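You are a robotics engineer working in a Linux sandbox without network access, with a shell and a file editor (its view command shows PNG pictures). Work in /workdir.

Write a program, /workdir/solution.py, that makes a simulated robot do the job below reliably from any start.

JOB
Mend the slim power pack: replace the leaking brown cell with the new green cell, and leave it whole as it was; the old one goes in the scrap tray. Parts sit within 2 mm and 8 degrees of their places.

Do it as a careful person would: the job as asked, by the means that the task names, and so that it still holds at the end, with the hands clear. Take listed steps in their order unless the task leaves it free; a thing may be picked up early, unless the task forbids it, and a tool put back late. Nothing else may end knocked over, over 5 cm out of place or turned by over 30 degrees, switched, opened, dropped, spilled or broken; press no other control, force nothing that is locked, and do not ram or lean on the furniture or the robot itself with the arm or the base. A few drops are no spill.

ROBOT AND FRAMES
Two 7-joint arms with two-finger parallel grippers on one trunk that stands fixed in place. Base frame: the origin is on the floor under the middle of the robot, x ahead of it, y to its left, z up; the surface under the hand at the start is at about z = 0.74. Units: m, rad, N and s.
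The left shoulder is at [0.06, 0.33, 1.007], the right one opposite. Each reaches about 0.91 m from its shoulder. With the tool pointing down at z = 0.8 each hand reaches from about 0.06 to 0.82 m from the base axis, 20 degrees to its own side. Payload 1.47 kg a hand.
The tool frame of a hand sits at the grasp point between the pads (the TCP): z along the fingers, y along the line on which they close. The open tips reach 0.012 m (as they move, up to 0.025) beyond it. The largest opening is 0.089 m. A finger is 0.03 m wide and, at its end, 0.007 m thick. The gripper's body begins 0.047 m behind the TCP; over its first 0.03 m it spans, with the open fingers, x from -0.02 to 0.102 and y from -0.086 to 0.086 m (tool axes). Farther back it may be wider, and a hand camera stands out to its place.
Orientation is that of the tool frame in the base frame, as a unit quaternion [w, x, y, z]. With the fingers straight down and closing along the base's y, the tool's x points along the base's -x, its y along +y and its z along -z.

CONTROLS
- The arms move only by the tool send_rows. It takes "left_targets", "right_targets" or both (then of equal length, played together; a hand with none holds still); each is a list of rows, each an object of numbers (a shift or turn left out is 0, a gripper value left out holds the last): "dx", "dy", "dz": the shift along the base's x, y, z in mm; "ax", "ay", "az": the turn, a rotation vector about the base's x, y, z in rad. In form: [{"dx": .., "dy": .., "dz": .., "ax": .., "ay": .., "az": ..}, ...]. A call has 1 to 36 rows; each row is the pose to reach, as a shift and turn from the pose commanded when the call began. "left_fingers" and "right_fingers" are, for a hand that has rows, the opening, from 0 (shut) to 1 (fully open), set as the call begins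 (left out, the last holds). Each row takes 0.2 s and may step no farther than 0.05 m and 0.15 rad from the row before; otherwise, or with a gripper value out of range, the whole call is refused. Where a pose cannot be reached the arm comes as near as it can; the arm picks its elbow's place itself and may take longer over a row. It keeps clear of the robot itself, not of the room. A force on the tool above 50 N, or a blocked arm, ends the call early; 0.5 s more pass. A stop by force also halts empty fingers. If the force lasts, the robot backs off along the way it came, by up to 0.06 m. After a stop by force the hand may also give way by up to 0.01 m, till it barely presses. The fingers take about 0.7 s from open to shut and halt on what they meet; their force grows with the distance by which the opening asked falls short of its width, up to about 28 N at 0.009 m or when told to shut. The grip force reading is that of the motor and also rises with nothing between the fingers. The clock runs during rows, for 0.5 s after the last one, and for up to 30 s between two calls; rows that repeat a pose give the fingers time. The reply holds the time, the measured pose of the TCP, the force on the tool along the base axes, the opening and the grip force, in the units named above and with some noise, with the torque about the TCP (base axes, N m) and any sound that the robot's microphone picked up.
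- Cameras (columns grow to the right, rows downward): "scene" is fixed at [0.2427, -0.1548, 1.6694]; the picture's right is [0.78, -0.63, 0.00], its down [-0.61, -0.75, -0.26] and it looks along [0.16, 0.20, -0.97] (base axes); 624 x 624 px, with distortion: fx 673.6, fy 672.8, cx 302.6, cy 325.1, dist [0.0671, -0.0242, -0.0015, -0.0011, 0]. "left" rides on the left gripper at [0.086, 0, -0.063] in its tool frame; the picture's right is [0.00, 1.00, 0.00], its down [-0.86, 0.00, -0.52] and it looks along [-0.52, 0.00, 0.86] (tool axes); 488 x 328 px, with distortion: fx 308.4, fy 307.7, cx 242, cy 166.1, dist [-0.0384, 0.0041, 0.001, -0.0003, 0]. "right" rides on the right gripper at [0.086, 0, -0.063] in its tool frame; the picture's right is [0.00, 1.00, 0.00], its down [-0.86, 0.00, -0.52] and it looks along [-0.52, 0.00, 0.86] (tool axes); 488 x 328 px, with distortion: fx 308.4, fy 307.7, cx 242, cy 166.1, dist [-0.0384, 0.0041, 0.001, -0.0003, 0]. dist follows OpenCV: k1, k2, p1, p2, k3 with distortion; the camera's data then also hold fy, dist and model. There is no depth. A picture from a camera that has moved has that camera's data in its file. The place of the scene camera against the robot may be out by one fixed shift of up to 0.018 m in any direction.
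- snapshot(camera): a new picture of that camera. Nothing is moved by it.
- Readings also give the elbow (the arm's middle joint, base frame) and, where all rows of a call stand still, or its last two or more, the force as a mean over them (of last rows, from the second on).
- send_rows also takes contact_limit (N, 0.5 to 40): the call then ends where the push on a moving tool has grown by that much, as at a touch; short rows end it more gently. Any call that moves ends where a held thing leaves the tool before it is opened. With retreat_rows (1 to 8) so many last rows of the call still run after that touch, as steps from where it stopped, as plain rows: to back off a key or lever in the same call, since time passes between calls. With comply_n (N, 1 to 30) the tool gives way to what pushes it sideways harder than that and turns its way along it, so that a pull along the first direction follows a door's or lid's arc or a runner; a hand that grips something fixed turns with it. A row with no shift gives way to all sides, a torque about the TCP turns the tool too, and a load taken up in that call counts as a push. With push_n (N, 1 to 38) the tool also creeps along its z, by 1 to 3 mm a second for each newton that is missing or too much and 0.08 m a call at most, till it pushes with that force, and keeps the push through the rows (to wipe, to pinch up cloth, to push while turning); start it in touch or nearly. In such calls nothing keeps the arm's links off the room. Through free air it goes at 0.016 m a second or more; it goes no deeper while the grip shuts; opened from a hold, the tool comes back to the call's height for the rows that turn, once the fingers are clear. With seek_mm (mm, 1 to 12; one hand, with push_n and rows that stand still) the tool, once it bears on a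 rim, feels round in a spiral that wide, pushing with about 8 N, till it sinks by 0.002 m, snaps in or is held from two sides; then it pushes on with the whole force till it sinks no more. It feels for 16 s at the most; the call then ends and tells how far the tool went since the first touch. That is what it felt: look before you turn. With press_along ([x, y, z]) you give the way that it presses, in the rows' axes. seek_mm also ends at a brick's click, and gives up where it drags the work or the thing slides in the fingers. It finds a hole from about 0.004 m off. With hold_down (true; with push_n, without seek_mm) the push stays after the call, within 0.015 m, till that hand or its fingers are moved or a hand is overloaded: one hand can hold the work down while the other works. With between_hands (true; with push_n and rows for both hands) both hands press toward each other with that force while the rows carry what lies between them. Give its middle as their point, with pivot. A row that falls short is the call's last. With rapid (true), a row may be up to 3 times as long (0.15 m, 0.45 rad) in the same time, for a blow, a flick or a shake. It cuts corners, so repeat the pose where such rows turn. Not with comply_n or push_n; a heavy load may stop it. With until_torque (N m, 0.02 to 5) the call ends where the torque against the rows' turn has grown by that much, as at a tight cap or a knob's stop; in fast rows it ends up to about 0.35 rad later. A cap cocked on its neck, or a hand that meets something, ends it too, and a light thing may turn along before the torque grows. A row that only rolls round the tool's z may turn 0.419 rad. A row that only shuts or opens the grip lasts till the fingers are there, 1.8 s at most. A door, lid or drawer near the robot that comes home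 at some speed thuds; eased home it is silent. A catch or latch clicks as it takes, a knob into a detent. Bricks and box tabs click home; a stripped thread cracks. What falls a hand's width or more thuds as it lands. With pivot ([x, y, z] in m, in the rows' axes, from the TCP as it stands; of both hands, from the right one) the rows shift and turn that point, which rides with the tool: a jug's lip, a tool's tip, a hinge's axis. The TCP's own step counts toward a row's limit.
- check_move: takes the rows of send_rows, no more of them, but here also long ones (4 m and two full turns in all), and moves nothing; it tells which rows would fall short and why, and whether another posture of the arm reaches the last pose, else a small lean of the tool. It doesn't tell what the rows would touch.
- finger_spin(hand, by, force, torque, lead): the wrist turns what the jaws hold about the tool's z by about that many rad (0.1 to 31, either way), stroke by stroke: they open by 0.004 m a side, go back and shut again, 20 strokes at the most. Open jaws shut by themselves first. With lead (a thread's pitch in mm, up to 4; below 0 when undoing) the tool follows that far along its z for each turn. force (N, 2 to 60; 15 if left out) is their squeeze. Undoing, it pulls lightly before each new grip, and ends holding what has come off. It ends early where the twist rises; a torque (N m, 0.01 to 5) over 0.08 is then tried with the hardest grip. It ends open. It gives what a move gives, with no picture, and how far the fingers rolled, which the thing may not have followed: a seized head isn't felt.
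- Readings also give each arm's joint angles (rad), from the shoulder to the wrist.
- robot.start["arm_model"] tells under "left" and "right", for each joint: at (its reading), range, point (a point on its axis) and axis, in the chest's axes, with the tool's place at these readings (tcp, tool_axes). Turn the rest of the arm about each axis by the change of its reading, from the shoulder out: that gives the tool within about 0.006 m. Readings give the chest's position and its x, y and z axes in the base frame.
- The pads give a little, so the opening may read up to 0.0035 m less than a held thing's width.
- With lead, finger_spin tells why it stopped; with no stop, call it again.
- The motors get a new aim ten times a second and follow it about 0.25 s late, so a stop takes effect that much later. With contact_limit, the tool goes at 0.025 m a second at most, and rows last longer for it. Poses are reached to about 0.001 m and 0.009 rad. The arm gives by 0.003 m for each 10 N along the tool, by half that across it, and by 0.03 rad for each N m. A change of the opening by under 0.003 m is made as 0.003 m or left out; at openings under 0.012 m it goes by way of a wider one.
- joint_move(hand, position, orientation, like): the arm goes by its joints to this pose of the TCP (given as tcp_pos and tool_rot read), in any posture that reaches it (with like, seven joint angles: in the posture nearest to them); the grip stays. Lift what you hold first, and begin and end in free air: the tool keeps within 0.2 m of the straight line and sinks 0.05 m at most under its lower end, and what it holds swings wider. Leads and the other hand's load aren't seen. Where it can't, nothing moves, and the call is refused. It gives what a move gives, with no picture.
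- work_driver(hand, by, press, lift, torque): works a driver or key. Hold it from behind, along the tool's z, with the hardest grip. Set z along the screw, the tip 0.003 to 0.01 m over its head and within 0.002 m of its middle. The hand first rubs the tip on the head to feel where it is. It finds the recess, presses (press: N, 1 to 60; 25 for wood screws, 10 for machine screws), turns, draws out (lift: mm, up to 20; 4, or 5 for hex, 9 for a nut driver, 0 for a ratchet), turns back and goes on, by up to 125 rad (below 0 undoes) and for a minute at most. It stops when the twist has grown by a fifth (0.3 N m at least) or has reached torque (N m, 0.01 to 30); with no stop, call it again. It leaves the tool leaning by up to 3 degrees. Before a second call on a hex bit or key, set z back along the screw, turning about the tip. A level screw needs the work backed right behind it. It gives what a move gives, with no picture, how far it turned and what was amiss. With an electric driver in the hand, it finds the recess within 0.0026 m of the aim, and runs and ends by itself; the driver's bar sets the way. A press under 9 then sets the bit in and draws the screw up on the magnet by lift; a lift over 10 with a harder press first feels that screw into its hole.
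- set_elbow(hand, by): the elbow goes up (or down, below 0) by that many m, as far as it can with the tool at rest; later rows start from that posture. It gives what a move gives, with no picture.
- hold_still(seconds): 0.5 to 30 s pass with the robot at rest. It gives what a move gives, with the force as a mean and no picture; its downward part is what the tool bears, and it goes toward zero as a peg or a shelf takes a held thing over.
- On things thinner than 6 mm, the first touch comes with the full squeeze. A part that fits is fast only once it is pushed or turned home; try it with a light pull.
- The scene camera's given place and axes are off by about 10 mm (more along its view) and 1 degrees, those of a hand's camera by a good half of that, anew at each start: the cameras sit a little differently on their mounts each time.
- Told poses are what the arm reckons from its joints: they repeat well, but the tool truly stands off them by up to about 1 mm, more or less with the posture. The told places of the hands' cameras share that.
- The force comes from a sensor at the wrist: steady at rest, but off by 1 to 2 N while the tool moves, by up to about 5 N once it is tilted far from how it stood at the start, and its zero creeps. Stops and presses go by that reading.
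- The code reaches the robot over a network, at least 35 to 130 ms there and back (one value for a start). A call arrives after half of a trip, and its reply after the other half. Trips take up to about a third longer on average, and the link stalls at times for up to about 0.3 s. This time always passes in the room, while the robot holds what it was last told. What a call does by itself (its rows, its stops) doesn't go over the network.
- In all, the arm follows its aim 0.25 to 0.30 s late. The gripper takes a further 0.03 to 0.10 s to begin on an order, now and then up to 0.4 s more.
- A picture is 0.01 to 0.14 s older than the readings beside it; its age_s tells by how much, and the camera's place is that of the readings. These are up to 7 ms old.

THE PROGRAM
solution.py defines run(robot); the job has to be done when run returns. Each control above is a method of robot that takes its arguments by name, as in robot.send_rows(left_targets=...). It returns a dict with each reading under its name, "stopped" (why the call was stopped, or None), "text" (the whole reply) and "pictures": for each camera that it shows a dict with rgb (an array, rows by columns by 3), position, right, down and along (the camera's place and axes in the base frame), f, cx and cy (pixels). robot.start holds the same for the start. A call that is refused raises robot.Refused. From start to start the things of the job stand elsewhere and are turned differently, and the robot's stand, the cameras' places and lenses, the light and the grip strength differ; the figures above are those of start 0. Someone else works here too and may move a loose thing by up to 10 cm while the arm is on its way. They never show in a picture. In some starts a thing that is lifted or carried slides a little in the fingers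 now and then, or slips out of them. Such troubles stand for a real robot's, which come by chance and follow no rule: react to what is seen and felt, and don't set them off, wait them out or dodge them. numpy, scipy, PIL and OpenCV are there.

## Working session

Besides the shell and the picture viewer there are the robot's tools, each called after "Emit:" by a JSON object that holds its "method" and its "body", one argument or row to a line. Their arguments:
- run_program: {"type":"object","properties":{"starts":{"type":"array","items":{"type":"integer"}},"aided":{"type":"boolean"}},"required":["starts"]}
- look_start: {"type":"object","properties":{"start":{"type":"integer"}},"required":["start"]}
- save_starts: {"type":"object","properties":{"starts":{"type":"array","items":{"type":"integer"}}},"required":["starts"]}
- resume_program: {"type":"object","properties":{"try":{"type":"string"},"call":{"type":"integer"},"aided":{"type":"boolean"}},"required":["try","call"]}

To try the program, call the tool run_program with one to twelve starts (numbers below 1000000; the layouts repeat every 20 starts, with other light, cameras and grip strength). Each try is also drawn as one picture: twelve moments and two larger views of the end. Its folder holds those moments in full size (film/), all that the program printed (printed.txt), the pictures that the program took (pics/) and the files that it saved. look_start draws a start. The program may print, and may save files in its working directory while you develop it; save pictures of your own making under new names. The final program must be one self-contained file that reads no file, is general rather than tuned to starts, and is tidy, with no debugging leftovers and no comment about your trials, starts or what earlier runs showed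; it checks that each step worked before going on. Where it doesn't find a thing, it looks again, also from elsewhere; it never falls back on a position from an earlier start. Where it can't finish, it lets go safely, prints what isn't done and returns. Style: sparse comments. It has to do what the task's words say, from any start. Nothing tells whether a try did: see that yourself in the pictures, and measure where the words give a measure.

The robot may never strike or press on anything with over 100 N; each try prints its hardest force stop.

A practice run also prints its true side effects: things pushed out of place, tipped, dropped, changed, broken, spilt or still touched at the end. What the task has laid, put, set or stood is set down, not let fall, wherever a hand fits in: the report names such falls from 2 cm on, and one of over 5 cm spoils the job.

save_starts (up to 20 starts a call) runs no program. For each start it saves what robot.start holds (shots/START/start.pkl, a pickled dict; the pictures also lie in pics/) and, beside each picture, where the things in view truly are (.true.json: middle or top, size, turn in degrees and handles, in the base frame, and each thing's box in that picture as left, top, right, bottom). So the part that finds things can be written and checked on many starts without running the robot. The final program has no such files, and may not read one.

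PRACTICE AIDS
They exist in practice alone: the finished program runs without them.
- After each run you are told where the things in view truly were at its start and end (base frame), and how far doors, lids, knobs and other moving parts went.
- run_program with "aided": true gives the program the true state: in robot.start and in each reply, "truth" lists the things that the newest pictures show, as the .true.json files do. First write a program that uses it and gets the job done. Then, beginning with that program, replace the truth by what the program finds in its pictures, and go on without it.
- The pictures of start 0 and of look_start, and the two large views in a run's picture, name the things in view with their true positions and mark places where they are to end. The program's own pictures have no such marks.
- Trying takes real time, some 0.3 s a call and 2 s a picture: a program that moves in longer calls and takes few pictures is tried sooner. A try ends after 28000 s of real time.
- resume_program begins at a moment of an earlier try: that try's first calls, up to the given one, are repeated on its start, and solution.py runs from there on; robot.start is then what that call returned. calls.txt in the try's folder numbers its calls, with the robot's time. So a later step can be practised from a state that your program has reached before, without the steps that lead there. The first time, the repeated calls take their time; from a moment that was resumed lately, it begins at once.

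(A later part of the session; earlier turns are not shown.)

```bash
cd /workdir; ls; ls dev runs; cat dev/p1.py
```

```text
dev
pics
runs
shots
solution.py
start0
dev:
ba0.npy
ba0.py
e1.py
e10.py
e11.py
e12.py
e2.py
e3.py
e4.py
e5.py
e6.py
e7.py
e8.py
e9.py
f1.py
f2.py
kin.py
lib0.py
mont.py
mot.py
ortho.py
p1.py
t1.py
v0.py
vis.py
vt.py
zoom.py

runs:
002_start0
003_start0
004_start0
005_start0
006_start0
007_start0
008_start0
009_start0
010_start0
011_start0
012_start0
013_start0
013_start12
013_start15
013_start8
014_start21
014_start22
014_start23
014_start24
014_start25
014_start26
014_start27
014_start29
"""Replace the power pack's leaking cell. The left hand does the work; the right one holds the pack."""
import pickle, time  #DBG
import cv2
import numpy as np
from numpy.linalg import inv, norm
from scipy.optimize import least_squares
from scipy.spatial.transform import Rotation

MM = 0.001
DEG = np.pi / 180
LOG = []  #DBG
def note(*a): LOG.append(' '.join(str(np.round(x, 1).tolist()) if isinstance(x, (np.ndarray, float, np.floating)) else str(x) for x in a))  #DBG
def six(T): return np.r_[T[:3, 3] / MM, rotvec(T) / DEG]  #DBG


class Trouble(Exception):
    """A step that did not work."""


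# Poses are 4 x 4 matrices.

def shift(x=0.0, y=0.0, z=0.0):
    T = np.eye(4)
    T[:3, 3] = x, y, z
    return T


def turn(x=0.0, y=0.0, z=0.0):
    T = np.eye(4)
    T[:3, :3] = Rotation.from_rotvec([x, y, z]).as_matrix()
    return T


def flat(x, y, z, yaw):
    return shift(x, y, z) @ turn(z=yaw)


def nudge(v):
    return shift(*v[:3]) @ turn(*v[3:6])


def at_height(T, z):
    return shift(z=z - T[2, 3]) @ T


def apply(T, points):
    return np.asarray(points, float) @ T[:3, :3].T + T[:3, 3]


def rotvec(T):
    return Rotation.from_matrix(T[:3, :3]).as_rotvec()


def yaw_of(T):
    return np.arctan2(-T[0, 1], T[1, 1])


def wrap(angle):
    return (angle + np.pi) % (2 * np.pi) - np.pi


def near(A, B, distance, angle):
    return norm(A[:3, 3] - B[:3, 3]) < distance and norm(rotvec(inv(A) @ B)) < angle


def tip_reach(gap):
    """How far the finger tips stand beyond the TCP at this opening."""
    return np.sqrt(0.055 ** 2 - (gap / 2 - 0.0085) ** 2) - 0.0296


def leaning(angle):
    """Fingers down, camera toward +x, the hand leaning back toward -x."""
    return turn(y=-angle) @ turn(x=np.pi)


def slant(gap):
    """The working pose, given for the pads' low corner: it clears the pack's posts and the camera looks straight down."""
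    return leaning(30 * DEG) @ shift(0.0138, 0, 0.0006 - tip_reach(gap))


TABLE = 0.740
OPEN = 0.089
LENS = shift(0.0863, 0, -0.0632) @ turn(y=-31.13 * DEG) @ turn(z=np.pi / 2)

# The pack's frame lies on the table under its middle, with x toward the white head.
PACK_TOP = 27 * MM
MARKS = np.array([[31, -12.6, 27], [31, 12.6, 27]] + [[51.1, y, 27] for y in (-9, -3, 3, 9)]) * MM

# Weights of red, green and blue.
DARK = np.float32([-1, -1, -1]) / 3
GREEN = np.float32([-0.7, 1, -0.3])
WARM = np.float32([0.7, 0, -0.7])
YELLOW = np.float32([0.3, 0.5, -0.8])


def blur(image, sigma):
    return cv2.GaussianBlur(image, (0, 0), sigma)


def sample(image, uv, outside=cv2.BORDER_REPLICATE):
    uv = np.float32(uv)
    grid = uv if uv.ndim == 3 else uv[None]
    values = cv2.remap(image, grid[..., 0], grid[..., 1], cv2.INTER_LINEAR, borderMode=outside)
    return values if uv.ndim == 3 else values[0]


def mesh(xs, ys, z):
    x, y = np.meshgrid(xs, ys)
    return np.stack([x, y, np.full_like(x, z, float)], -1)


class Shot:
    """A picture of the working hand's camera, scaled so that the bare table reads 1 in each colour."""

    def __init__(self, picture, tool, gap, lens):
        self.tool, self.gap = tool, gap
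        self.focal = np.array([picture["f"], picture["fy"]])
        self.centre = np.array([picture["cx"], picture["cy"]])
        self.dist = np.array(picture["dist"], float)
        rgb = np.float32(picture["rgb"]) + 1
        grey = rgb.mean(2)
        lit = grey > 0.6 * np.median(grey)
        self.image = np.float32(rgb / np.median(rgb[lit] / grey[lit, None], 0) / np.median(grey[lit]))
        self.mount(lens)

    def mount(self, lens):
        self.eye = self.tool @ lens
        self.frame = np.pad(np.ones(np.subtract(self.image.shape[:2], 4), np.float32), 2)
        self.clear = self.frame.copy()
        section = ((-0.5, 0), (8, 0), (13, -14), (18, -50), (-0.5, -50))
        for side in (-1, 1):
            finger = [[x, side * (self.gap / 2 + y * MM), tip_reach(self.gap) + z * MM]
                      for x in (-0.0155, 0.017) for y, z in section]
            corners = np.int32(self.pixels(apply(self.tool, finger)).round())
            cv2.fillConvexPoly(self.clear, cv2.convexHull(corners), 0)

    def pixels(self, points, eye=None):
        eye = self.eye if eye is None else eye
        p = (points - eye[:3, 3]) @ eye[:3, :3]
        x, y = np.moveaxis((p[..., :2] / np.maximum(p[..., 2:], MM)).clip(-2, 2), -1, 0)
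        k1, k2, p1, p2, k3 = self.dist
        r = x * x + y * y
        g = 1 + r * (k1 + r * (k2 + r * k3))
        return self.centre + self.focal * np.stack([x * g + 2 * p1 * x * y + p2 * (r + 2 * x * x),
                                                    y * g + p1 * (r + 2 * y * y) + 2 * p2 * x * y], -1)

    def points(self, uv, z):
        xy = cv2.undistortPoints((np.reshape(uv, (-1, 1, 2)) - self.centre) / self.focal, np.eye(3), self.dist)[:, 0]
        rays = np.c_[xy, np.ones(len(xy))] @ self.eye[:3, :3].T
        return self.eye[:3, 3] + rays * (z - self.eye[2, 3]) / np.minimum(rays[:, 2:], -0.3)

    def scale(self, z):
        """Pixels to the millimetre at this height."""
        return self.focal[0] * MM / (self.eye[2, 3] - z)

    def colours(self, points):
        return sample(self.image, self.pixels(points))

    def sees(self, points):
        uv = self.pixels(points)
        between = abs(apply(inv(self.tool), points)[..., 1]) < self.gap / 2 + 0.6 * MM
        clear, frame = (sample(mask, uv, cv2.BORDER_CONSTANT) for mask in (self.clear, self.frame))
        return np.where(between, frame, clear) > 0.99

    def edges(self, pose, lines, colour, reach, least):
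        """Where, across each expected edge, the colour falls most steeply from inside to outside."""
        uv, ahead, out = (self.pixels(apply(pose, lines[0] + step * MM)) for step in (0, lines[1], lines[2]))
        normal = (ahead - uv)[:, ::-1] * [1, -1] / np.maximum(norm(ahead - uv, axis=1, keepdims=True), 1e-9)
        normal *= np.sign(((out - uv) * normal).sum(1, keepdims=True))
        steps = np.arange(-reach - 1, reach + 1.1, 0.5)
        profile = sample(blur(self.image @ colour, 0.8), uv[:, None] + normal[:, None] * steps[:, None])
        fall = profile[:, :-2] - profile[:, 2:]
        best = (fall * (1 - 0.4 * (steps[1:-1] / reach) ** 2))[:, 1:-1].argmax(1) + 1
        a, b, c = (fall[np.arange(len(best)), best + i] for i in (-1, 0, 1))
        offset = steps[best + 1] + 0.25 * ((a - c) / np.minimum(a + c - 2 * b, -1e-6)).clip(-2, 2)
        return uv + normal * offset[:, None], normal, (b > least) & (abs(offset) < reach - 0.25)


def outline(segments, spacing=1.5):
    """Points, directions and outward directions along segments (start, end, outward) given in mm."""
    rows = []
    for start, end, outward in segments:
        length = norm(np.subtract(end, start))
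        for point in np.linspace(start, end, int(length / spacing) + 2):
            rows.append([point * MM, np.subtract(end, start) / length, outward])
    return np.moveaxis(np.array(rows, float), 1, 0)


def box_sides(eye, x, y, height, corner):
    """A box's outline as seen from the eye: the foot of each side that shows, else its top edge."""
    segments = []
    for s in (-1, 1):
        z = -height if s * eye[0] > x + 3 else 0
        segments.append(((s * x, corner - y, z), (s * x, y - corner, z), (s, 0, 0)))
        z = -height if s * eye[1] > y + 3 else 0
        segments.append(((corner - x, s * y, z), (x - corner, s * y, z), (0, s, 0)))
    return segments


def cell_sides(eye, start, end):
    across = np.array([0, eye[2], -eye[1]]) / np.hypot(eye[1], eye[2])
    return [(s * 8 * across + [start, 0, 0], s * 8 * across + [end, 0, 0], s * across) for s in (-1, 1)]


def cell_ring(eye, x, outward):
    angles = np.arctan2(eye[1], eye[2]) + np.array([-0.75, -0.25, 0.25, 0.75])
    ring = [(x, 8 * np.sin(a), 8 * np.cos(a)) for a in angles]
    return [(a, b, (outward, 0, 0)) for a, b in zip(ring, ring[1:])]


# A shape gives, for an eye in the thing's own frame (mm), its outlines with their colours and least contrasts.

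def cover_shape(eye):
    return [(outline(box_sides(eye, 43, 27, 18, 3), 2.5), DARK, 0.018)]


def tray_shape(eye):
    return [(outline(box_sides(eye, 55, 40, 30, 8), 3), YELLOW, 0.04)]


def clamp_shape(eye):
    segments = []
    for s in (-1, 1):
        segments.append(((-7.5, 20 * s, -0.5), (7.5, 20 * s, -0.5), (0, s, 0)))
        segments.append(((21 * s, -3, -2), (21 * s, 3, -2), (s, 0, 0)))
        for t in (-1, 1):
            segments.append(((11 * s, 6.5 * t, -0.5), (11 * s, 16.5 * t, -0.5), (s, 0, 0)))
            segments.append(((13 * s, 4.3 * t, -2), (18 * s, 4.3 * t, -2), (0, t, 0)))
    return [(outline(segments, 1.2), WARM, 0.04)]


def new_cell_shape(eye):
    return [(outline(cell_sides(eye, -30, 16) + cell_ring(eye, -32, -1) + cell_ring(eye, 18.5, 1)), GREEN, 0.025),
            (outline(cell_sides(eye, 21, 29) + cell_ring(eye, 31.5, 1)), WARM, 0.04)]


def old_cell_shape(eye):
    return [(outline(cell_sides(eye, -30, 29) + cell_ring(eye, -32, -1) + cell_ring(eye, 31.5, 1)), WARM, 0.015)]


FINGER = np.array([[(16.2, 47.8, 9.75), (16.2, 50.4, 9.75), (1, 0, 1)],
                   [(13.2, 44.4, 10.8), (-9.8, 44.4, 10.8), (0, -1, 1)],
                   [(-14.2, 44.4, 5.7), (-14.2, 44.4, -8.3), (-1, -1, 0)],
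                   [(16.2, 51.3, 8.2), (16.2, 51.3, -0.3), (1, 1, 0)]])
OPEN_FINGERS = outline(np.r_[FINGER, FINGER * [1, -1, 1]], 1.6)


def solve(misses, start, spread, slack):
    """Least squares that discounts misses well over slack pixels and keeps each unknown within about its spread."""
    def errors(v):
        miss = misses(v)
        return np.r_[miss / (1 + (miss / slack) ** 2) ** 0.33, v / spread]

    return least_squares(errors, start, x_scale=MM, max_nfev=30).x


def fit(shot, shape, pose, spread, reaches=(8, 4, 2.5)):
    """Pull a shape onto the picture's edges. spread: how far it may stray (mm, degrees). Gives the pose and the share that fits."""
    spread = np.multiply(spread, [MM] * 3 + [DEG] * 3)
    v = np.zeros(6)
    for reach in reaches:
        now = pose @ nudge(v)
        groups = [(lines[0], *shot.edges(now, lines, colour, reach, least))
                  for lines, colour, least in shape(apply(inv(now), shot.eye[:3, 3]) / MM)]
        points, uv, normal, found = map(np.concatenate, zip(*groups))
        visible = shot.sees(apply(now, points))
        found &= visible

        def misses(v):
            return ((shot.pixels(apply(pose @ nudge(v), points)) - uv) * normal).sum(1)[found]

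        v = solve(misses, v, spread, reach / 5)
    return pose @ nudge(v), (abs(misses(v)) < 1.2).sum() / max(visible.sum(), 0.55 * len(points))


def candidates(shot, shape, z, allowed, count=4):
    """The likeliest flat poses of a shape anywhere in the picture."""
    pitch = 2 * MM
    h, w = shot.image.shape[:2]
    seen = shot.points([[0, 0], [w, 0], [0, h], [w, h]], z)
    grid = mesh(*(np.arange(seen[:, i].min() - 0.02, seen[:, i].max() + 0.02, pitch) for i in (0, 1)), z)
    uv = shot.pixels(grid)
    view = sample(blur(shot.image, max(0.6, shot.scale(z))), uv)
    valid = cv2.erode(sample(shot.clear, uv, cv2.BORDER_CONSTANT), np.ones((3, 3)))
    groups = []
    for lines, colour, least in shape(np.array([0, 0, 1000.0])):
        slope = np.stack(np.gradient(view @ colour)[::-1], -1) * valid[..., None]
        slope /= norm(slope, axis=2, keepdims=True) + 1.5 * least
        groups.append((lines, blur(slope, 0.9)))
    total = sum(len(lines[0]) for lines, _ in groups)
    radius = int(max(norm(lines[0], axis=1).max() for lines, _ in groups) / pitch) + 1
    yaws = np.arange(0, 360, 5) * DEG
    scores = np.zeros((len(yaws), *valid.shape), np.float32)
    for score, yaw in zip(scores, yaws):
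        for lines, slope in groups:
            u, v = (apply(turn(z=yaw), lines[0])[:, :2] / pitch + radius).round().astype(int).T
            kernel = np.zeros((2 * radius + 1, 2 * radius + 1, 2), np.float32)
            np.add.at(kernel, (v, u), -apply(turn(z=yaw), lines[2])[:, :2] / total)
            for i in (0, 1):
                score += cv2.filter2D(slope[..., i], -1, kernel[..., i], borderType=cv2.BORDER_CONSTANT)
    best = scores.max(0) * allowed(grid)
    poses = []
    while len(poses) < count and best.max() > 0.15:
        v, u = np.unravel_index(best.argmax(), best.shape)
        poses.append(flat(*grid[v, u], yaws[scores[:, v, u].argmax()]))
        cv2.circle(best, (int(u), int(v)), 6, 0, -1)
    return poses


def spot(shot, point, colour, radius):
    """The centre, in pixels, of a small coloured mark on white near the point."""
    uv = shot.pixels(point)
    offsets = np.moveaxis(np.mgrid[-1.3:1.31:0.1, -1.3:1.31:0.1], 0, -1)
    far = norm(offsets, axis=2)
    offsets *= max(2.2, radius * shot.scale(point[2]))
    for _ in range(5):
        patch = sample(shot.image, uv + offsets)
        white = np.median(patch[(far > 1) & (far < 1.3)], 0)
        ink = (patch / white - 1) @ np.float32(colour) * (far < 1)
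        if ink.max() < 0.08 or white.min() < 0.7:
            return None
        ink = np.maximum(ink - 0.25 * ink.max(), 0)
        uv = uv + np.tensordot(ink, offsets) / ink.sum()
    return uv if sample(shot.clear, [uv], cv2.BORDER_CONSTANT)[0] > 0.99 else None


def marks_seen(shot, pack):
    """Which of the head's two crosses and four lamps show, and where."""
    looks = [((0.5, -1, -0.3), 3.6)] * 2 + [((-1, -0.3, 0.5), 2.4)] * 4
    found = [spot(shot, point, *look) for point, look in zip(apply(pack, MARKS), looks)]
    index = np.flatnonzero([uv is not None for uv in found])
    return index, np.reshape([found[i] for i in index], (-1, 2))


def fit_pack(shot, pack):
    for count, tolerance in ((2, 6 * MM), (6, 1.5 * MM)):
        index, uv = marks_seen(shot, pack)
        if list(index[:2]) != [0, 1]:
            return None
        seen, marks = shot.points(uv[:count], pack[2, 3] + PACK_TOP), MARKS[index[:count]]
        good = norm(seen - apply(pack, marks), axis=1) < tolerance
        if not good[:2].all():
            return None
        seen, marks = seen[good] @ [1, 1j, 0], marks[good] @ [1, 1j, 0]
        yaw = np.angle(np.vdot(marks - marks.mean(), seen - seen.mean()))
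        origin = seen.mean() - marks.mean() * np.exp(1j * yaw)
        pack = flat(origin.real, origin.imag, pack[2, 3], yaw)
    return pack


def find_pack(shot, table, allowed):
    """The pack's pose, from two red crosses on a head that is whiter than all round it."""
    r, g, b = np.moveaxis(shot.image, 2, 0)
    scale = shot.scale(table + PACK_TOP)
    red = (r - (g + b) / 2) / (blur(g, 2 * scale) + 0.1)
    red = blur(red, 1.2 * scale) - blur(red, 3 * scale)
    v, u = np.nonzero((red == cv2.dilate(red, np.ones((7, 7)))) & (red > 0.025) & (blur(b, 3 * scale) > 0.65))
    order = np.argsort(-red[v, u])[:40]
    if len(order) < 2:
        return None
    places = shot.points(np.c_[u, v][order], table + PACK_TOP)
    places = places[allowed(places)]
    head = np.array([[x, y, 27] for x in (38, 45) for y in (-21, -7, 7, 21)]) * MM
    around = np.array([[x, s * y, 27] for x, y in ((44, 39), (15, 12.5), (0, 12.5)) for s in (-1, 1)]) * MM
    best, pack = 0.1, None
    for a in places:
        for b in places[abs(norm(places - a, axis=1) - 0.0252) < 0.003]:
            pose = flat(*(a + b)[:2] / 2, table, np.arctan2(a[0] - b[0], b[1] - a[1])) @ shift(-MARKS[0, 0])
            white = np.sort(shot.colours(apply(pose, head)).min(1))[1]
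            score = 1 - np.sort(shot.colours(apply(pose, around)).min(1))[-2] / white
            fitted = fit_pack(shot, pose) if white > 0.8 and score > best else None
            if fitted is not None and len(marks_seen(shot, fitted)[0]) > 3:
                best, pack = score, fitted
    return pack


def finger_edges(shots, lens, reach):
    """The open fingers' edges, from those pictures that have something plain and light behind them."""
    seen = []
    for shot in shots:
        shot.mount(lens)
        uv, normal, found = shot.edges(shot.tool, OPEN_FINGERS, DARK, reach, 0.07)
        behind = sample(shot.image, uv + 3 * normal)
        found &= (behind.min(1) > 0.6) & (np.ptp(behind, axis=1) < 0.2) & (sample(shot.frame, uv, cv2.BORDER_CONSTANT) > 0.99)
        seen.append(np.where(found[:, None], uv, np.nan))
    found = np.isfinite(seen)[..., 0].any(0)
    return OPEN_FINGERS[0][found], np.nanmedian(np.array(seen)[:, found], 0), normal[found]


def calibrate(shots, views=(), pack=np.eye(4)):
    """The camera's true place on the hand, from the open fingers and from views (shot, indices, pixels) of the pack's marks."""
    pixels = shots[0].pixels
    backdrop = blur(np.max([shot.image.min(2) for shot in shots], 0).clip(0, 0.9), 1)
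    offsets = np.moveaxis(np.mgrid[-14:15, -14:15, -26:27:2], 0, -1).reshape(-1, 1, 3) * MM
    outside, inside = (sample(backdrop, pixels(OPEN_FINGERS[0] + s * OPEN_FINGERS[2] - offsets @ LENS[:3, :3].T, LENS))
                       for s in (MM, -MM))
    v = np.r_[offsets[(outside - inside).mean(1).argmax(), 0], np.zeros(7)]
    spread = np.array([6, 6, 8, 10, 10, 10, 50, 50, 0.7, 200]) * MM
    for reach in (6, 3, 3):
        points, uv, normal = finger_edges(shots, LENS @ nudge(v), reach)

        def misses(v):
            lens, moved = LENS @ nudge(v), pack @ flat(*v[6:])
            marks = [(pixels(apply(moved, MARKS[i]), shot.tool @ lens) - seen).ravel() for shot, i, seen in views]
            return np.concatenate([2 * ((pixels(points, lens) - uv) * normal).sum(1), *marks])

        v = solve(misses, v, 3 * spread, reach / 4)
    both = min((points[:, 1] > 0).sum(), (points[:, 1] < 0).sum()) > 9
    miss = np.percentile(abs(misses(v)), 85) if both else np.inf
    note('calib', v / MM, 'miss x100', miss * 100, len(points), len(views))  #DBG
    return LENS @ nudge(v), pack @ flat(*v[6:]), miss


class Bench:
    """A map of the bare table, and the leaflet that stands at its far side."""
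    PITCH = 2 * MM

    def __init__(self, shots, table):
        self.grid = mesh(np.arange(0.1, 0.85, self.PITCH), np.arange(-0.5, 0.56, self.PITCH), table)
        self.seen, self.free = np.any([self.read(shot) for shot in shots], 0)
        self.leaflet = self.find_leaflet()

    def read(self, shot):
        uv = shot.pixels(self.grid)
        view = np.log(sample(blur(shot.image, 1.1 * shot.scale(self.grid[0, 0, 2])), uv))
        seen = cv2.erode(sample(shot.clear, uv, cv2.BORDER_CONSTANT), np.ones((5, 5))) > 0.99
        grey = view.mean(2)
        plain = seen & (np.hypot(*np.gradient(grey)) < 0.035) & (np.ptp(view, axis=2) < 0.25) & (grey > -0.7)
        count, labels, stats, _ = cv2.connectedComponentsWithStats(cv2.erode(np.uint8(plain), np.ones((3, 3))))
        wide = [i for i in range(1, count) if stats[i, 4] > 2000 and abs(np.median(grey[labels == i])) < 0.22]
        return seen, cv2.dilate(np.uint8(np.isin(labels, wide)), np.ones((3, 3))) > 0

    def update(self, shot):
        seen, free = self.read(shot)
        self.free[seen] = free[seen]

    def cells(self, points):
        return (points[..., :2] - self.grid[0, 0, :2]) / self.PITCH

    def find_leaflet(self):
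        """The middle of the leaflet's foot: a long straight border of the bare table. Its x points into the leaflet."""
        free = np.float32(self.free)
        taken = np.float32(self.seen & ~self.free)
        best, pose = 0.15, flat(0.75, 0, self.grid[0, 0, 2], 0)
        for yaw in np.arange(-30, 31) * DEG:
            strip = apply(flat(0.62, 0, self.grid[0, 0, 2], yaw), mesh(np.arange(-0.2, 0.2, 0.002), np.arange(-0.45, 0.45, 0.005), 0))
            before, beyond = (sample(m, self.cells(strip), cv2.BORDER_CONSTANT) for m in (free, taken))
            border = before[:, :-6] * beyond[:, 3:-3] * beyond[:, 6:] - 0.2 * before[:, 6:]
            score = cv2.blur(border, (3, 84), borderType=cv2.BORDER_CONSTANT)
            v, u = np.unravel_index(score.argmax(), score.shape)
            if score[v, u] > best:
                best, pose = score[v, u], flat(*strip[v, u + 4], yaw)
        note('leaflet', pose[:2, 3] / MM, yaw_of(pose) / DEG, best * 100)  #DBG
        return pose

    def open_table(self, points):
        x, y, _ = np.moveaxis(apply(inv(self.leaflet), points), -1, 0)
        return ((x < 0) | (abs(y) > 0.24)) & (abs(points[..., 1]) < 0.47) & (points[..., 0] < 0.8)

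    def is_free(self, pose, half):
        patch = apply(pose, mesh(*(np.linspace(-h, h, int(h / 0.0015)) for h in half), 0))
        return self.open_table(patch).all() and sample(np.float32(self.free), self.cells(patch), cv2.BORDER_CONSTANT).min() > 0.4

    def mark(self, pose, half, free):
        x, y, _ = np.moveaxis(apply(inv(pose), self.grid), -1, 0)
        self.free[(abs(x) < half[0]) & (abs(y) < half[1])] = free

    def clearance(self, tools, gap):
        """The least distance of the hand from the leaflet over these poses."""
        wide = 0.03 + gap / 2
        balls = np.array([[0, s * y, z, r] for s in (-1, 1) for y, z, r in ((gap / 2, 0.008, 0.022), (wide, -0.05, 0.025))]
                         + [[0.094, 0, -0.079, 0.023], [0.005, 0, -0.09, 0.052]]
                         + [[0, 0, z, 0.05] for z in (-0.15, -0.2, -0.25, -0.29)])
        x, y, z = np.concatenate([apply(inv(self.leaflet) @ T, balls[:, :3]) for T in tools]).T
        face = z * np.sin(28 * DEG) - x * np.cos(28 * DEG)
        return (np.max([face, abs(y) - 0.23, z - 0.27], 0) - np.tile(balls[:, 3], len(tools))).min()
```

```bash
cd /workdir; cat dev/mot.py; echo ------; cat dev/e12.py; echo -----; cat dev/t1.py
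```

```text
import numpy as np, cv2, pickle
from scipy.spatial.transform import Rotation
from scipy.optimize import least_squares
MM = 0.001
DEG = np.pi / 180
TABLE = 0.740


class Trouble(Exception):
    pass


def shift(x=0.0, y=0.0, z=0.0):
    T = np.eye(4)
    T[:3, 3] = x, y, z
    return T


def turn(x=0.0, y=0.0, z=0.0):
    T = np.eye(4)
    T[:3, :3] = Rotation.from_rotvec([x, y, z]).as_matrix()
    return T


def flat(x, y, z, yaw):
    return shift(x, y, z) @ turn(z=yaw)


def apply(T, points):
    return np.asarray(points, float) @ T[:3, :3].T + T[:3, 3]


def rotvec(T):
    return Rotation.from_matrix(T[:3, :3]).as_rotvec()


def yaw_of(T):
    return np.arctan2(-T[0, 1], T[1, 1])


def wrap(a, period=2 * np.pi):
    return (a + period / 2) % period - period / 2

inv = np.linalg.inv
norm = np.linalg.norm
UPRIGHT = np.diag([1.0, -1.0, -1.0, 1.0])
def leaning(lean): return turn(y=-lean) @ UPRIGHT
SLANT = leaning(30 * DEG) @ shift(0.0138, 0, -0.0248)


class Arm:
    def __init__(self, link, name):
        self.link, self.name = link, name
        self.side = 1 if name == "left" else -1
        self.shoulder = np.array([0.06, 0.33 * self.side, 1.007])

    def read(self, key):
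        return self.link.state[f"{self.name}_{key}"]

    @property
    def pose(self):
        w, x, y, z = self.read("tool_rot")
        return shift(*self.read("tcp_pos")) @ turn(*Rotation.from_quat([x, y, z, w]).as_rotvec())

    @property
    def gap(self):
        return self.read("finger_gap")

    def bearing(self, T):
        x, y, _ = apply(T, [0, 0, -0.247]) - self.shoulder
        return np.arctan2(y, x)

    def path(self, goals, step, swing, unwind=0):
        poses, here, roll = [], self.pose, self.read("joint angles")[6]
        for goal in goals:
            spin = wrap(yaw_of(goal) - yaw_of(here))
            roll += self.side * (spin - wrap(self.bearing(goal) - self.bearing(here)))
            if unwind:
                extra = wrap(roll) - roll
                if unwind < 0:
                    extra -= 2 * np.pi * np.sign(wrap(roll))
                spin += self.side * extra
                roll += extra
                unwind = 0
            tip = rotvec(inv(turn(z=spin) @ here) @ goal)
            move = goal[:3, 3] - here[:3, 3]
            n = int(max(norm(move) / step, (abs(spin) + norm(tip)) / swing)) + 1
            for s in np.arange(1, n + 1) / n:
                T = turn(z=s * spin) @ here @ turn(*s * tip)
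                T[:3, 3] = here[:3, 3] + s * move
                poses.append(T)
            here = goal
        return poses

    def rows(self, poses, origin):
        rows, last = [], np.zeros(3)
        for T in poses:
            r = rotvec(T @ inv(origin))
            other = r * (1 - 2 * np.pi / max(norm(r), 1e-9))
            last = other if norm(other - last) < norm(r - last) else r
            values = np.r_[(T[:3, 3] - origin[:3, 3]) / MM, last]
            rows.append(dict(zip(("dx", "dy", "dz", "ax", "ay", "az"), map(float, values))))
        return {f"{self.name}_targets": rows}

    def check(self, *goals, unwind=1):
        poses = self.path(goals, 0.3, 0.7, unwind)
        return len(poses),self.link.robot.check_move(**self.rows(poses, self.pose))["text"]

    def go(self, *goals, gap=None, step=0.04, rest=1, unwind=0, **how):
        origin = self.pose
        poses = self.path(goals, step, 0.13, unwind) or [origin]
        poses += poses[-1:] * rest
        if gap is not None:
            how[f"{self.name}_fingers"] = float(min(1.0, gap / 0.089))
        for i in range(0, len(poses), 22):
            part = poses[i:i + 22]
            reply = self.link.send(**self.rows(part, origin), **how)
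            if reply["stopped"] or "out of reach" in reply["text"]:
                print('  !!',self.name,[l[:260] for l in reply['text'].split('\n') if 'stopped' in l or 'reach' in l])
                return False
            origin = part[-1]
        return True

    def settle(self, goal, within=0.3 * MM):
        for _ in range(4):
            here = self.pose
            if norm(goal[:3, 3] - here[:3, 3]) < within and norm(rotvec(inv(here) @ goal)) < 0.006:
                break
            self.go(goal)


class Link:
    def __init__(self, robot):
        self.robot, self.state, self.heard = robot, robot.start, []

    def send(self, **call):
        self.state = self.robot.send_rows(**call)
        self.heard += [line for line in self.state["text"].splitlines() if line.startswith("heard")]
        return self.state
np.set_printoptions(precision=3,suppress=True,linewidth=200)
def tru(r,name):
    t=[t for t in r['truth'] if t['name']==name]
    return flat(*t[0]['centre'][:2],TABLE,t[0]['yaw']*DEG) if t else None
------
def run(robot):
    link=Link(robot); L=Arm(link,'left'); R=Arm(link,'right'); data=[]
    def snap(tag):
        r=robot.snapshot(camera='left'); data.append(dict(tag=tag,pic=r['pictures']['left'],tool=L.pose,gap=L.gap,truth=r['truth'])); return r
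    def rep(a,goal,tag):
        print(tag,a.name,'err',(a.pose[:3,3]-goal[:3,3])/MM,rotvec(inv(goal)@a.pose)/DEG,'q',np.round(a.read('joint angles'),2).tolist(),'F',a.read('ft_force'))
    P=tru(robot.start,'slim power pack')
    g=flat(0.30,-0.50,1.06,-90*DEG)@leaning(-25*DEG); R.go(g,unwind=1,gap=0.064); rep(R,g,'park')
    for i,y in enumerate((0.34,0.17,0.0,-0.17)):
        g=flat(0.44,y,0.95,-90*DEG)@SLANT; L.go(g,unwind=i==0,rest=2); r=snap('survey')
        if i in(0,3): rep(L,g,'survey')
        if tru(r,'slim power pack') is not None: P=tru(r,'slim power pack')
    for x,y,z,a in((-20,0,110,0),(0,40,60,-20),(0,-40,60,20),(20,0,40,0),(-22,0,40,0)):
        g=P@flat(x*MM,y*MM,z*MM,a*DEG)@SLANT; ok=L.go(g,rest=2); snap('cal')
        if not ok or x==-22: rep(L,g,'cal')
    g=P@shift(-0.022,0,0.014)@SLANT; print('low',L.check(g,unwind=0))
    g=P@shift(-0.022,0,0.06)@SLANT; L.go(g)
    A=P@shift(0.046,0,0.013)@leaning(-25*DEG)@shift(z=-0.0215)
    B=P@shift(0.046,0,0.018)@turn(z=np.pi)@leaning(55*DEG)@shift(z=-0.0215)
    good=None
    for n,G in(('A',A),('B',B)):
        pre=shift(z=0.08)@G
        for u in(1,-1):
            c=R.check(shift(z=0.16)@P@shift(0.04)@inv(P)@G,pre,G,unwind=u); print(n,u,c)
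            if 'every' in c[1]:
                good=good or (G,u); break
    if good:
        G,u=good
        R.go(shift(z=0.16)@P@shift(0.04)@inv(P)@G,shift(z=0.06)@G,unwind=u,rest=2); rep(R,shift(z=0.06)@G,'pre'); snap('holder')
        print('low',L.check(P@shift(-0.022,0,0.014)@SLANT,unwind=0))
    pickle.dump(data,open('data.pkl','wb'))
-----
exec(open('dev/p1.py').read())
import glob,json,sys
from PIL import Image
ims=[]
def tru(r,name):
    t=[t for t in r['truth'] if t['name']==name]
    return flat(*t[0]['centre'],t[0]['yaw']*DEG) if t else None
for f in sorted(glob.glob('runs/01[34]_*/data.pkl')):
    D=pickle.load(open(f,'rb'));t0=time.time();LOG.clear()
    A=[Shot(x['pic'],x['tool'],x['gap'],LENS) for x in D[:9]]
    import os;from PIL import Image;fn=os.path.dirname(f)+'/pics/000_left';p0=json.load(open(fn+'.json'));p0['rgb']=np.array(Image.open(fn+'.png').convert('RGB'));lens,_,miss=calibrate(A[:4]+[Shot(p0,A[0].tool,OPEN,LENS)]);print(LOG[-1])
    for s in A: s.mount(lens)
    B=Bench(A[:4],TABLE);T=[t for t in(tru(x,'leaflet') for x in D) if t is not None]
    o=f[5:16]+' leaf '+(str(six(inv(B.leaflet)@T[0]@turn(z=np.pi/2)@shift(-.0965))[[0,1,5]].round()) if T else '')+LOG[-1][-5:]
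    o+=' pack '+''.join('-' if find_pack(s,TABLE,B.open_table) is None else 'P' for s in A)
    for name,shape,z,dz in():
        o+=' | '
        for s,x in zip(A[:4],D):
            c=[fit(s,shape,p,(5,5,.5,.3,.3,6)) for p in candidates(s,shape,TABLE+z,B.open_table)];c.sort(key=lambda c:-c[1]);T=[t for t in(tru(x,name) for x in D) if t is not None][0]
            if c: e=six(inv(T)@c[0][0]);o+=' %.2f(%.0f,%.0f,%.0f)'%(c[0][1],e[0],e[1],e[5])
    print(o,'%.1fs'%(time.time()-t0))
    im=np.dstack([B.free*200,B.seen*100,B.open_table(B.grid)*100]).astype('uint8');ims.append(im.transpose(1,0,2)[::-1,::-1])
Image.fromarray(np.vstack([np.hstack(ims[i:i+4]) for i in range(0,12,4)])).resize((1590,844)).save('/tmp/m.png')
```

```bash
cd /workdir; for i in 9 10 11; do echo "--- e$i"; cat dev/e$i.py | head -90; done; ls runs/011_start0 runs/011_start0/pics | head -60; cat runs/011_start0/printed.txt | tail -40
```

```text
--- e9
def run(robot):
    robot.start=robot.hold_still(seconds=0.5)
    b=Bot(robot)
    P=np.array([0.4807,-0.1578,-97.4*D])
    T=30*D
    tipc=np.array([-0.0138,0,0.0248])
    def at(x,y,z): 
        R=Rz(P[2]+np.pi)@Ry(T)@DOWN
        return W(P,[x,y,z])[0]-R@tipc,R
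    def where():
        p,R=b.pose('left'); return np.round((p+R@tipc-[P[0],P[1],0])@Rz(P[2])*1000,1)
    Rr=Rz(P[2]+np.pi)@Ry(-25*D)@DOWN
    p=W(P,[0.047,0,0.767])[0]-Rr@np.array([0.0138,0,0.0243])
    b.move('right',p+[0,0,0.06],Rr,fingers=0)
    b.move('right',p+[0,0,0.005]); b.show('right')
    b.move('right',p+[0,0,-0.008],step=0.002,contact_limit=3); b.show('right')
    b.move('right',hold=8,push_n=15,hold_down=True,press_along=[0,0,-1]); b.show('right')
    b.move('left',*at(-0.0205,-0.0125,0.766),fingers=0.205,hold=3);settle(b,'left',at(-0.0205,-0.0125,0.766)[0]);b.show('left')
    P=packpose(b.snap('left')['pictures']['left'],P,CAL['left']);print(P[:2],P[2]/D)
    b.move('left',*at(-0.0205,-0.0125,0.766));settle(b,'left',at(-0.0205,-0.0125,0.766)[0]);b.snap('left')
    b.move('left',b.cmd['left'][0]-[0,0,0.02],step=0.001,contact_limit=3);print(where())
    b.move('left',fingers=0.0,hold=4); b.show('left');print(tr(b.snap('left'),('pack','brown')))
    p=b.cmd['left'][0]
    for k in range(1,13):
        b.move('left',p+[0,0,k*0.001],hold=2); print(where(),b.last['left_ft_force'],b.last['left_finger_gap'],b.last['right_ft_force'],'heard' in b.last['text'],tr(b.snap('left'),('pack','brown')))
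    b.move('left',p+[0,0,0.04],hold=2); b.show('left');print(tr(b.snap('left'),('pack','brown')))
    b.move('left',p+[0,0,0.012],hold=2)
    for k in range(10,-5,-1):
        b.move('left',p+[0,0,k*0.001],hold=2); print(where(),b.last['left_ft_force'],b.last['left_finger_gap'],[l for l in b.last['text'].split('\n') if 'heard' in l],tr(b.snap('left'),('brown',)))
--- e10
def run(robot):
    robot.start=robot.hold_still(seconds=0.5)
    b=Bot(robot)
    P=np.array([0.4816,-0.1574,-97*D])
    T=30*D
    tipc=np.array([-0.0138,0,0.0248])
    def at(x,y,z,P_=None): 
        Q=P if P_ is None else P_
        R=Rz(Q[2]+np.pi)@Ry(T)@DOWN
        return W(Q,[x,y,z])[0]-R@tipc,R
    def where():
        p,R=b.pose('left'); return np.round((p+R@tipc-[P[0],P[1],0])@Rz(P[2])*1000,1)
    def rep(*n): print(where(),b.last['left_ft_force'],b.last['left_finger_gap'],[l for l in b.last['text'].split('\n') if 'heard' in l],[t[1:] for t in tr(b.snap('left'),n)])
    b.move('left',*at(-0.021,-0.0125,0.7535));b.move('left',fingers=0.22,hold=3);rep('brown')
    b.move('left',*at(-0.021,-0.0125,0.77),step=0.004);b.move('left',*at(-0.017,-0.0125,0.765),fingers=0,hold=3);rep('brown')
    p=b.cmd['left'][0]
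    for k in range(3,14):
        b.move('left',p-[0,0,k*0.001],hold=2);rep('brown')
    b.move('left',*at(-0.017,0,0.80),fingers=0.6,hold=2)
    b.move('right',b.cmd['right'][0]+[0,0,0.03]); b.move('right',[0.36,-0.42,0.95])
    P=packpose(b.snap('left')['pictures']['left'],P,CAL['left']);print(P[:2],P[2]/D)
    Q=np.array([0.56,-0.001,-95*D])
    b.move('left',*at(0,0,0.80,Q),fingers=0.6); b.snap('left')
    b.move('left',*at(-0.004,0,0.7435,Q)); settle(b,'left',at(-0.004,0,0.7435,Q)[0]);b.snap('left')
    b.move('left',fingers=0.3,hold=4);rep('clamp')
    b.move('left',*at(0,0,0.79,Q));b.move('left',*at(-0.021,0,0.79));b.move('left',*at(-0.021,0,0.768));settle(b,'left',at(-0.021,0,0.768)[0]);rep('clamp')
    p=b.cmd['left'][0]
    for k in range(2,16,1):
        b.move('left',p-[0,0,k*0.001],hold=1);rep('clamp')
        if b.last['left_ft_force'][2]>8: break
--- e11
def run(robot):
    b=Bot(robot)
    b.move('right',[0.40,-0.40,1.0])
    b.move('left',[0.40,0.15,0.93],DOWN,fingers=0.0)
    p,R=cam_pose([0.40,0.15,1.03],0.42,90*D,90*D)
    b.move('right',p,R,fingers=1,hold=2); b.show('right'); b.snap('right'); b.show('left')
    b.move('left',R=Rz(90*D)@DOWN,hold=2); b.snap('right');b.show('left')
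    b.move('left',fingers=0.7,hold=4); b.snap('right');b.show('left')
    for y in(0.3,0.0,-0.2):
        p,R=cam_pose([0.44,y,0.74],0.42,0,5*D)
        h='left' if y>-0.1 else 'right'
        if y==0.3: b.move('right',[0.40,-0.40,1.05],DOWN); b.move('left',R=DOWN)
        if h=='right': b.move('left',[0.4,0.3,1.05])
        b.move(h,p,R,fingers=1,hold=2); b.show(h); b.snap(h)
    print(robot.check_move(left_targets=[dict(dx=100,dy=-300,dz=-200),dict(dx=300,dy=-300,dz=-200)]))
    print(robot.check_move(left_targets=[dict(dx=0,dy=-480,dz=0)]))
    print(robot.check_move(left_targets=[dict(dx=0,dy=0,dz=-10)]))
runs/011_start0:
calls.txt
film
film.png
pics
printed.txt
snap_1.pkl
snap_10.pkl
snap_11.pkl
snap_12.pkl
snap_13.pkl
snap_14.pkl
snap_15.pkl
snap_16.pkl
snap_17.pkl
snap_18.pkl
snap_19.pkl
snap_2.pkl
snap_20.pkl
snap_21.pkl
snap_22.pkl
snap_23.pkl
snap_24.pkl
snap_25.pkl
snap_26.pkl
snap_3.pkl
snap_4.pkl
snap_5.pkl
snap_6.pkl
snap_7.pkl
snap_8.pkl
snap_9.pkl
solution.py

runs/011_start0/pics:
194_left.json
194_left.png
198_left.json
198_left.png
200_left.json
200_left.png
202_left.json
202_left.png
204_left.json
204_left.png
206_left.json
206_left.png
208_left.json
208_left.png
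211_left.json
211_left.png
213_left.json
213_left.png
215_left.json
215_left.png
217_left.json
217_left.png
219_left.json
219_left.png
221_left.json
[-20.9 -13.  752.5] [0.6, 0.1, 0.4] 0.0195 [] [([0.471, -0.141, 0.752], -97.0, 0)]
[-16.8 -11.9 762.1] [-0.3, 2.6, 2.4] 0.0 [] [([0.471, -0.141, 0.752], -97.0, 0)]
[-16.8 -11.5 760.6] [-0.6, 3.4, 4.5] 0.0 [] [([0.471, -0.141, 0.752], -97.0, 0)]
[-16.7 -11.7 760.4] [-0.3, 3.9, 6.5] 0.0 [] [([0.471, -0.141, 0.752], -97.0, 1)]
[-16.4 -10.9 760.4] [-0.6, 4.8, 8.2] 0.0 [] [([0.471, -0.141, 0.752], -97.0, 2)]
[-16.6 -10.4 760.3] [-0.8, 5.1, 9.6] 0.0 [] [([0.471, -0.141, 0.752], -97.0, 3)]
[-16.6 -10.2 760.3] [-0.8, 4.4, 10.5] 0.0 [] [([0.471, -0.141, 0.752], -97.0, 3)]
[-16.6  -9.7 760.5] [-1.1, 4.9, 12.0] 0.0 [] [([0.472, -0.141, 0.752], -97.0, 6)]
[-16.5  -9.7 760.5] [-1.6, 5.5, 13.9] 0.0 ['heard: snap'] [([0.472, -0.141, 0.752], -97.0, 6)]
[-16.5  -9.7 760.4] [-2.2, 6.4, 15.7] 0.0 [] [([0.472, -0.141, 0.752], -97.0, 6)]
[-16.5  -9.7 760.4] [-2.9, 7.2, 17.4] 0.0 [] [([0.472, -0.141, 0.752], -97.0, 6)]
[-16.5  -9.7 760.4] [-3.4, 8.1, 19.1] 0.0 [] [([0.472, -0.141, 0.752], -97.0, 6)]
[-16.5  -9.6 760.4] [-3.9, 8.9, 20.7] 0.0 [] [([0.472, -0.141, 0.752], -97.0, 6)]
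[ 0.48123767 -0.15721621] -96.89063624003319
[-168.6   59.1  743.9] [-0.1, 0.2, 0.6] 0.04 [] [([0.56, -0.001, 0.746], -95.0, 0)]
[-2.090e+01  1.000e-01  7.685e+02] [-0.2, 0.4, 0.2] 0.04 [] [([0.483, -0.14, 0.77], -97.0, 1)]
[-2.130e+01  1.000e-01  7.659e+02] [0.2, 0.4, 0.6] 0.04 [] [([0.483, -0.14, 0.768], -97.0, 1)]
[-21.3  -0.  765. ] [-0.1, 0.4, 0.4] 0.04 [] [([0.483, -0.14, 0.767], -97.0, 1)]
[-21.2  -0.  764.6] [-0.1, 0.1, 1.4] 0.04 [] [([0.483, -0.14, 0.766], -97.0, 1)]
[-2.120e+01  1.000e-01  7.645e+02] [-0.5, 0.4, 3.0] 0.04 [] [([0.483, -0.14, 0.766], -97.0, 1)]
[-2.110e+01  2.000e-01  7.645e+02] [-0.8, 0.7, 4.6] 0.04 [] [([0.484, -0.14, 0.766], -97.0, 1)]
[-2.090e+01  4.000e-01  7.645e+02] [-1.1, 1.2, 6.0] 0.04 [] [([0.484, -0.14, 0.766], -97.0, 0)]
[-2.080e+01  7.000e-01  7.645e+02] [-0.6, 0.7, 6.9] 0.04 [] [([0.484, -0.14, 0.766], -97.0, 0)]
[-2.080e+01  7.000e-01  7.645e+02] [-1.0, 1.3, 8.7] 0.04 [] [([0.484, -0.141, 0.766], -97.0, 0)]
```

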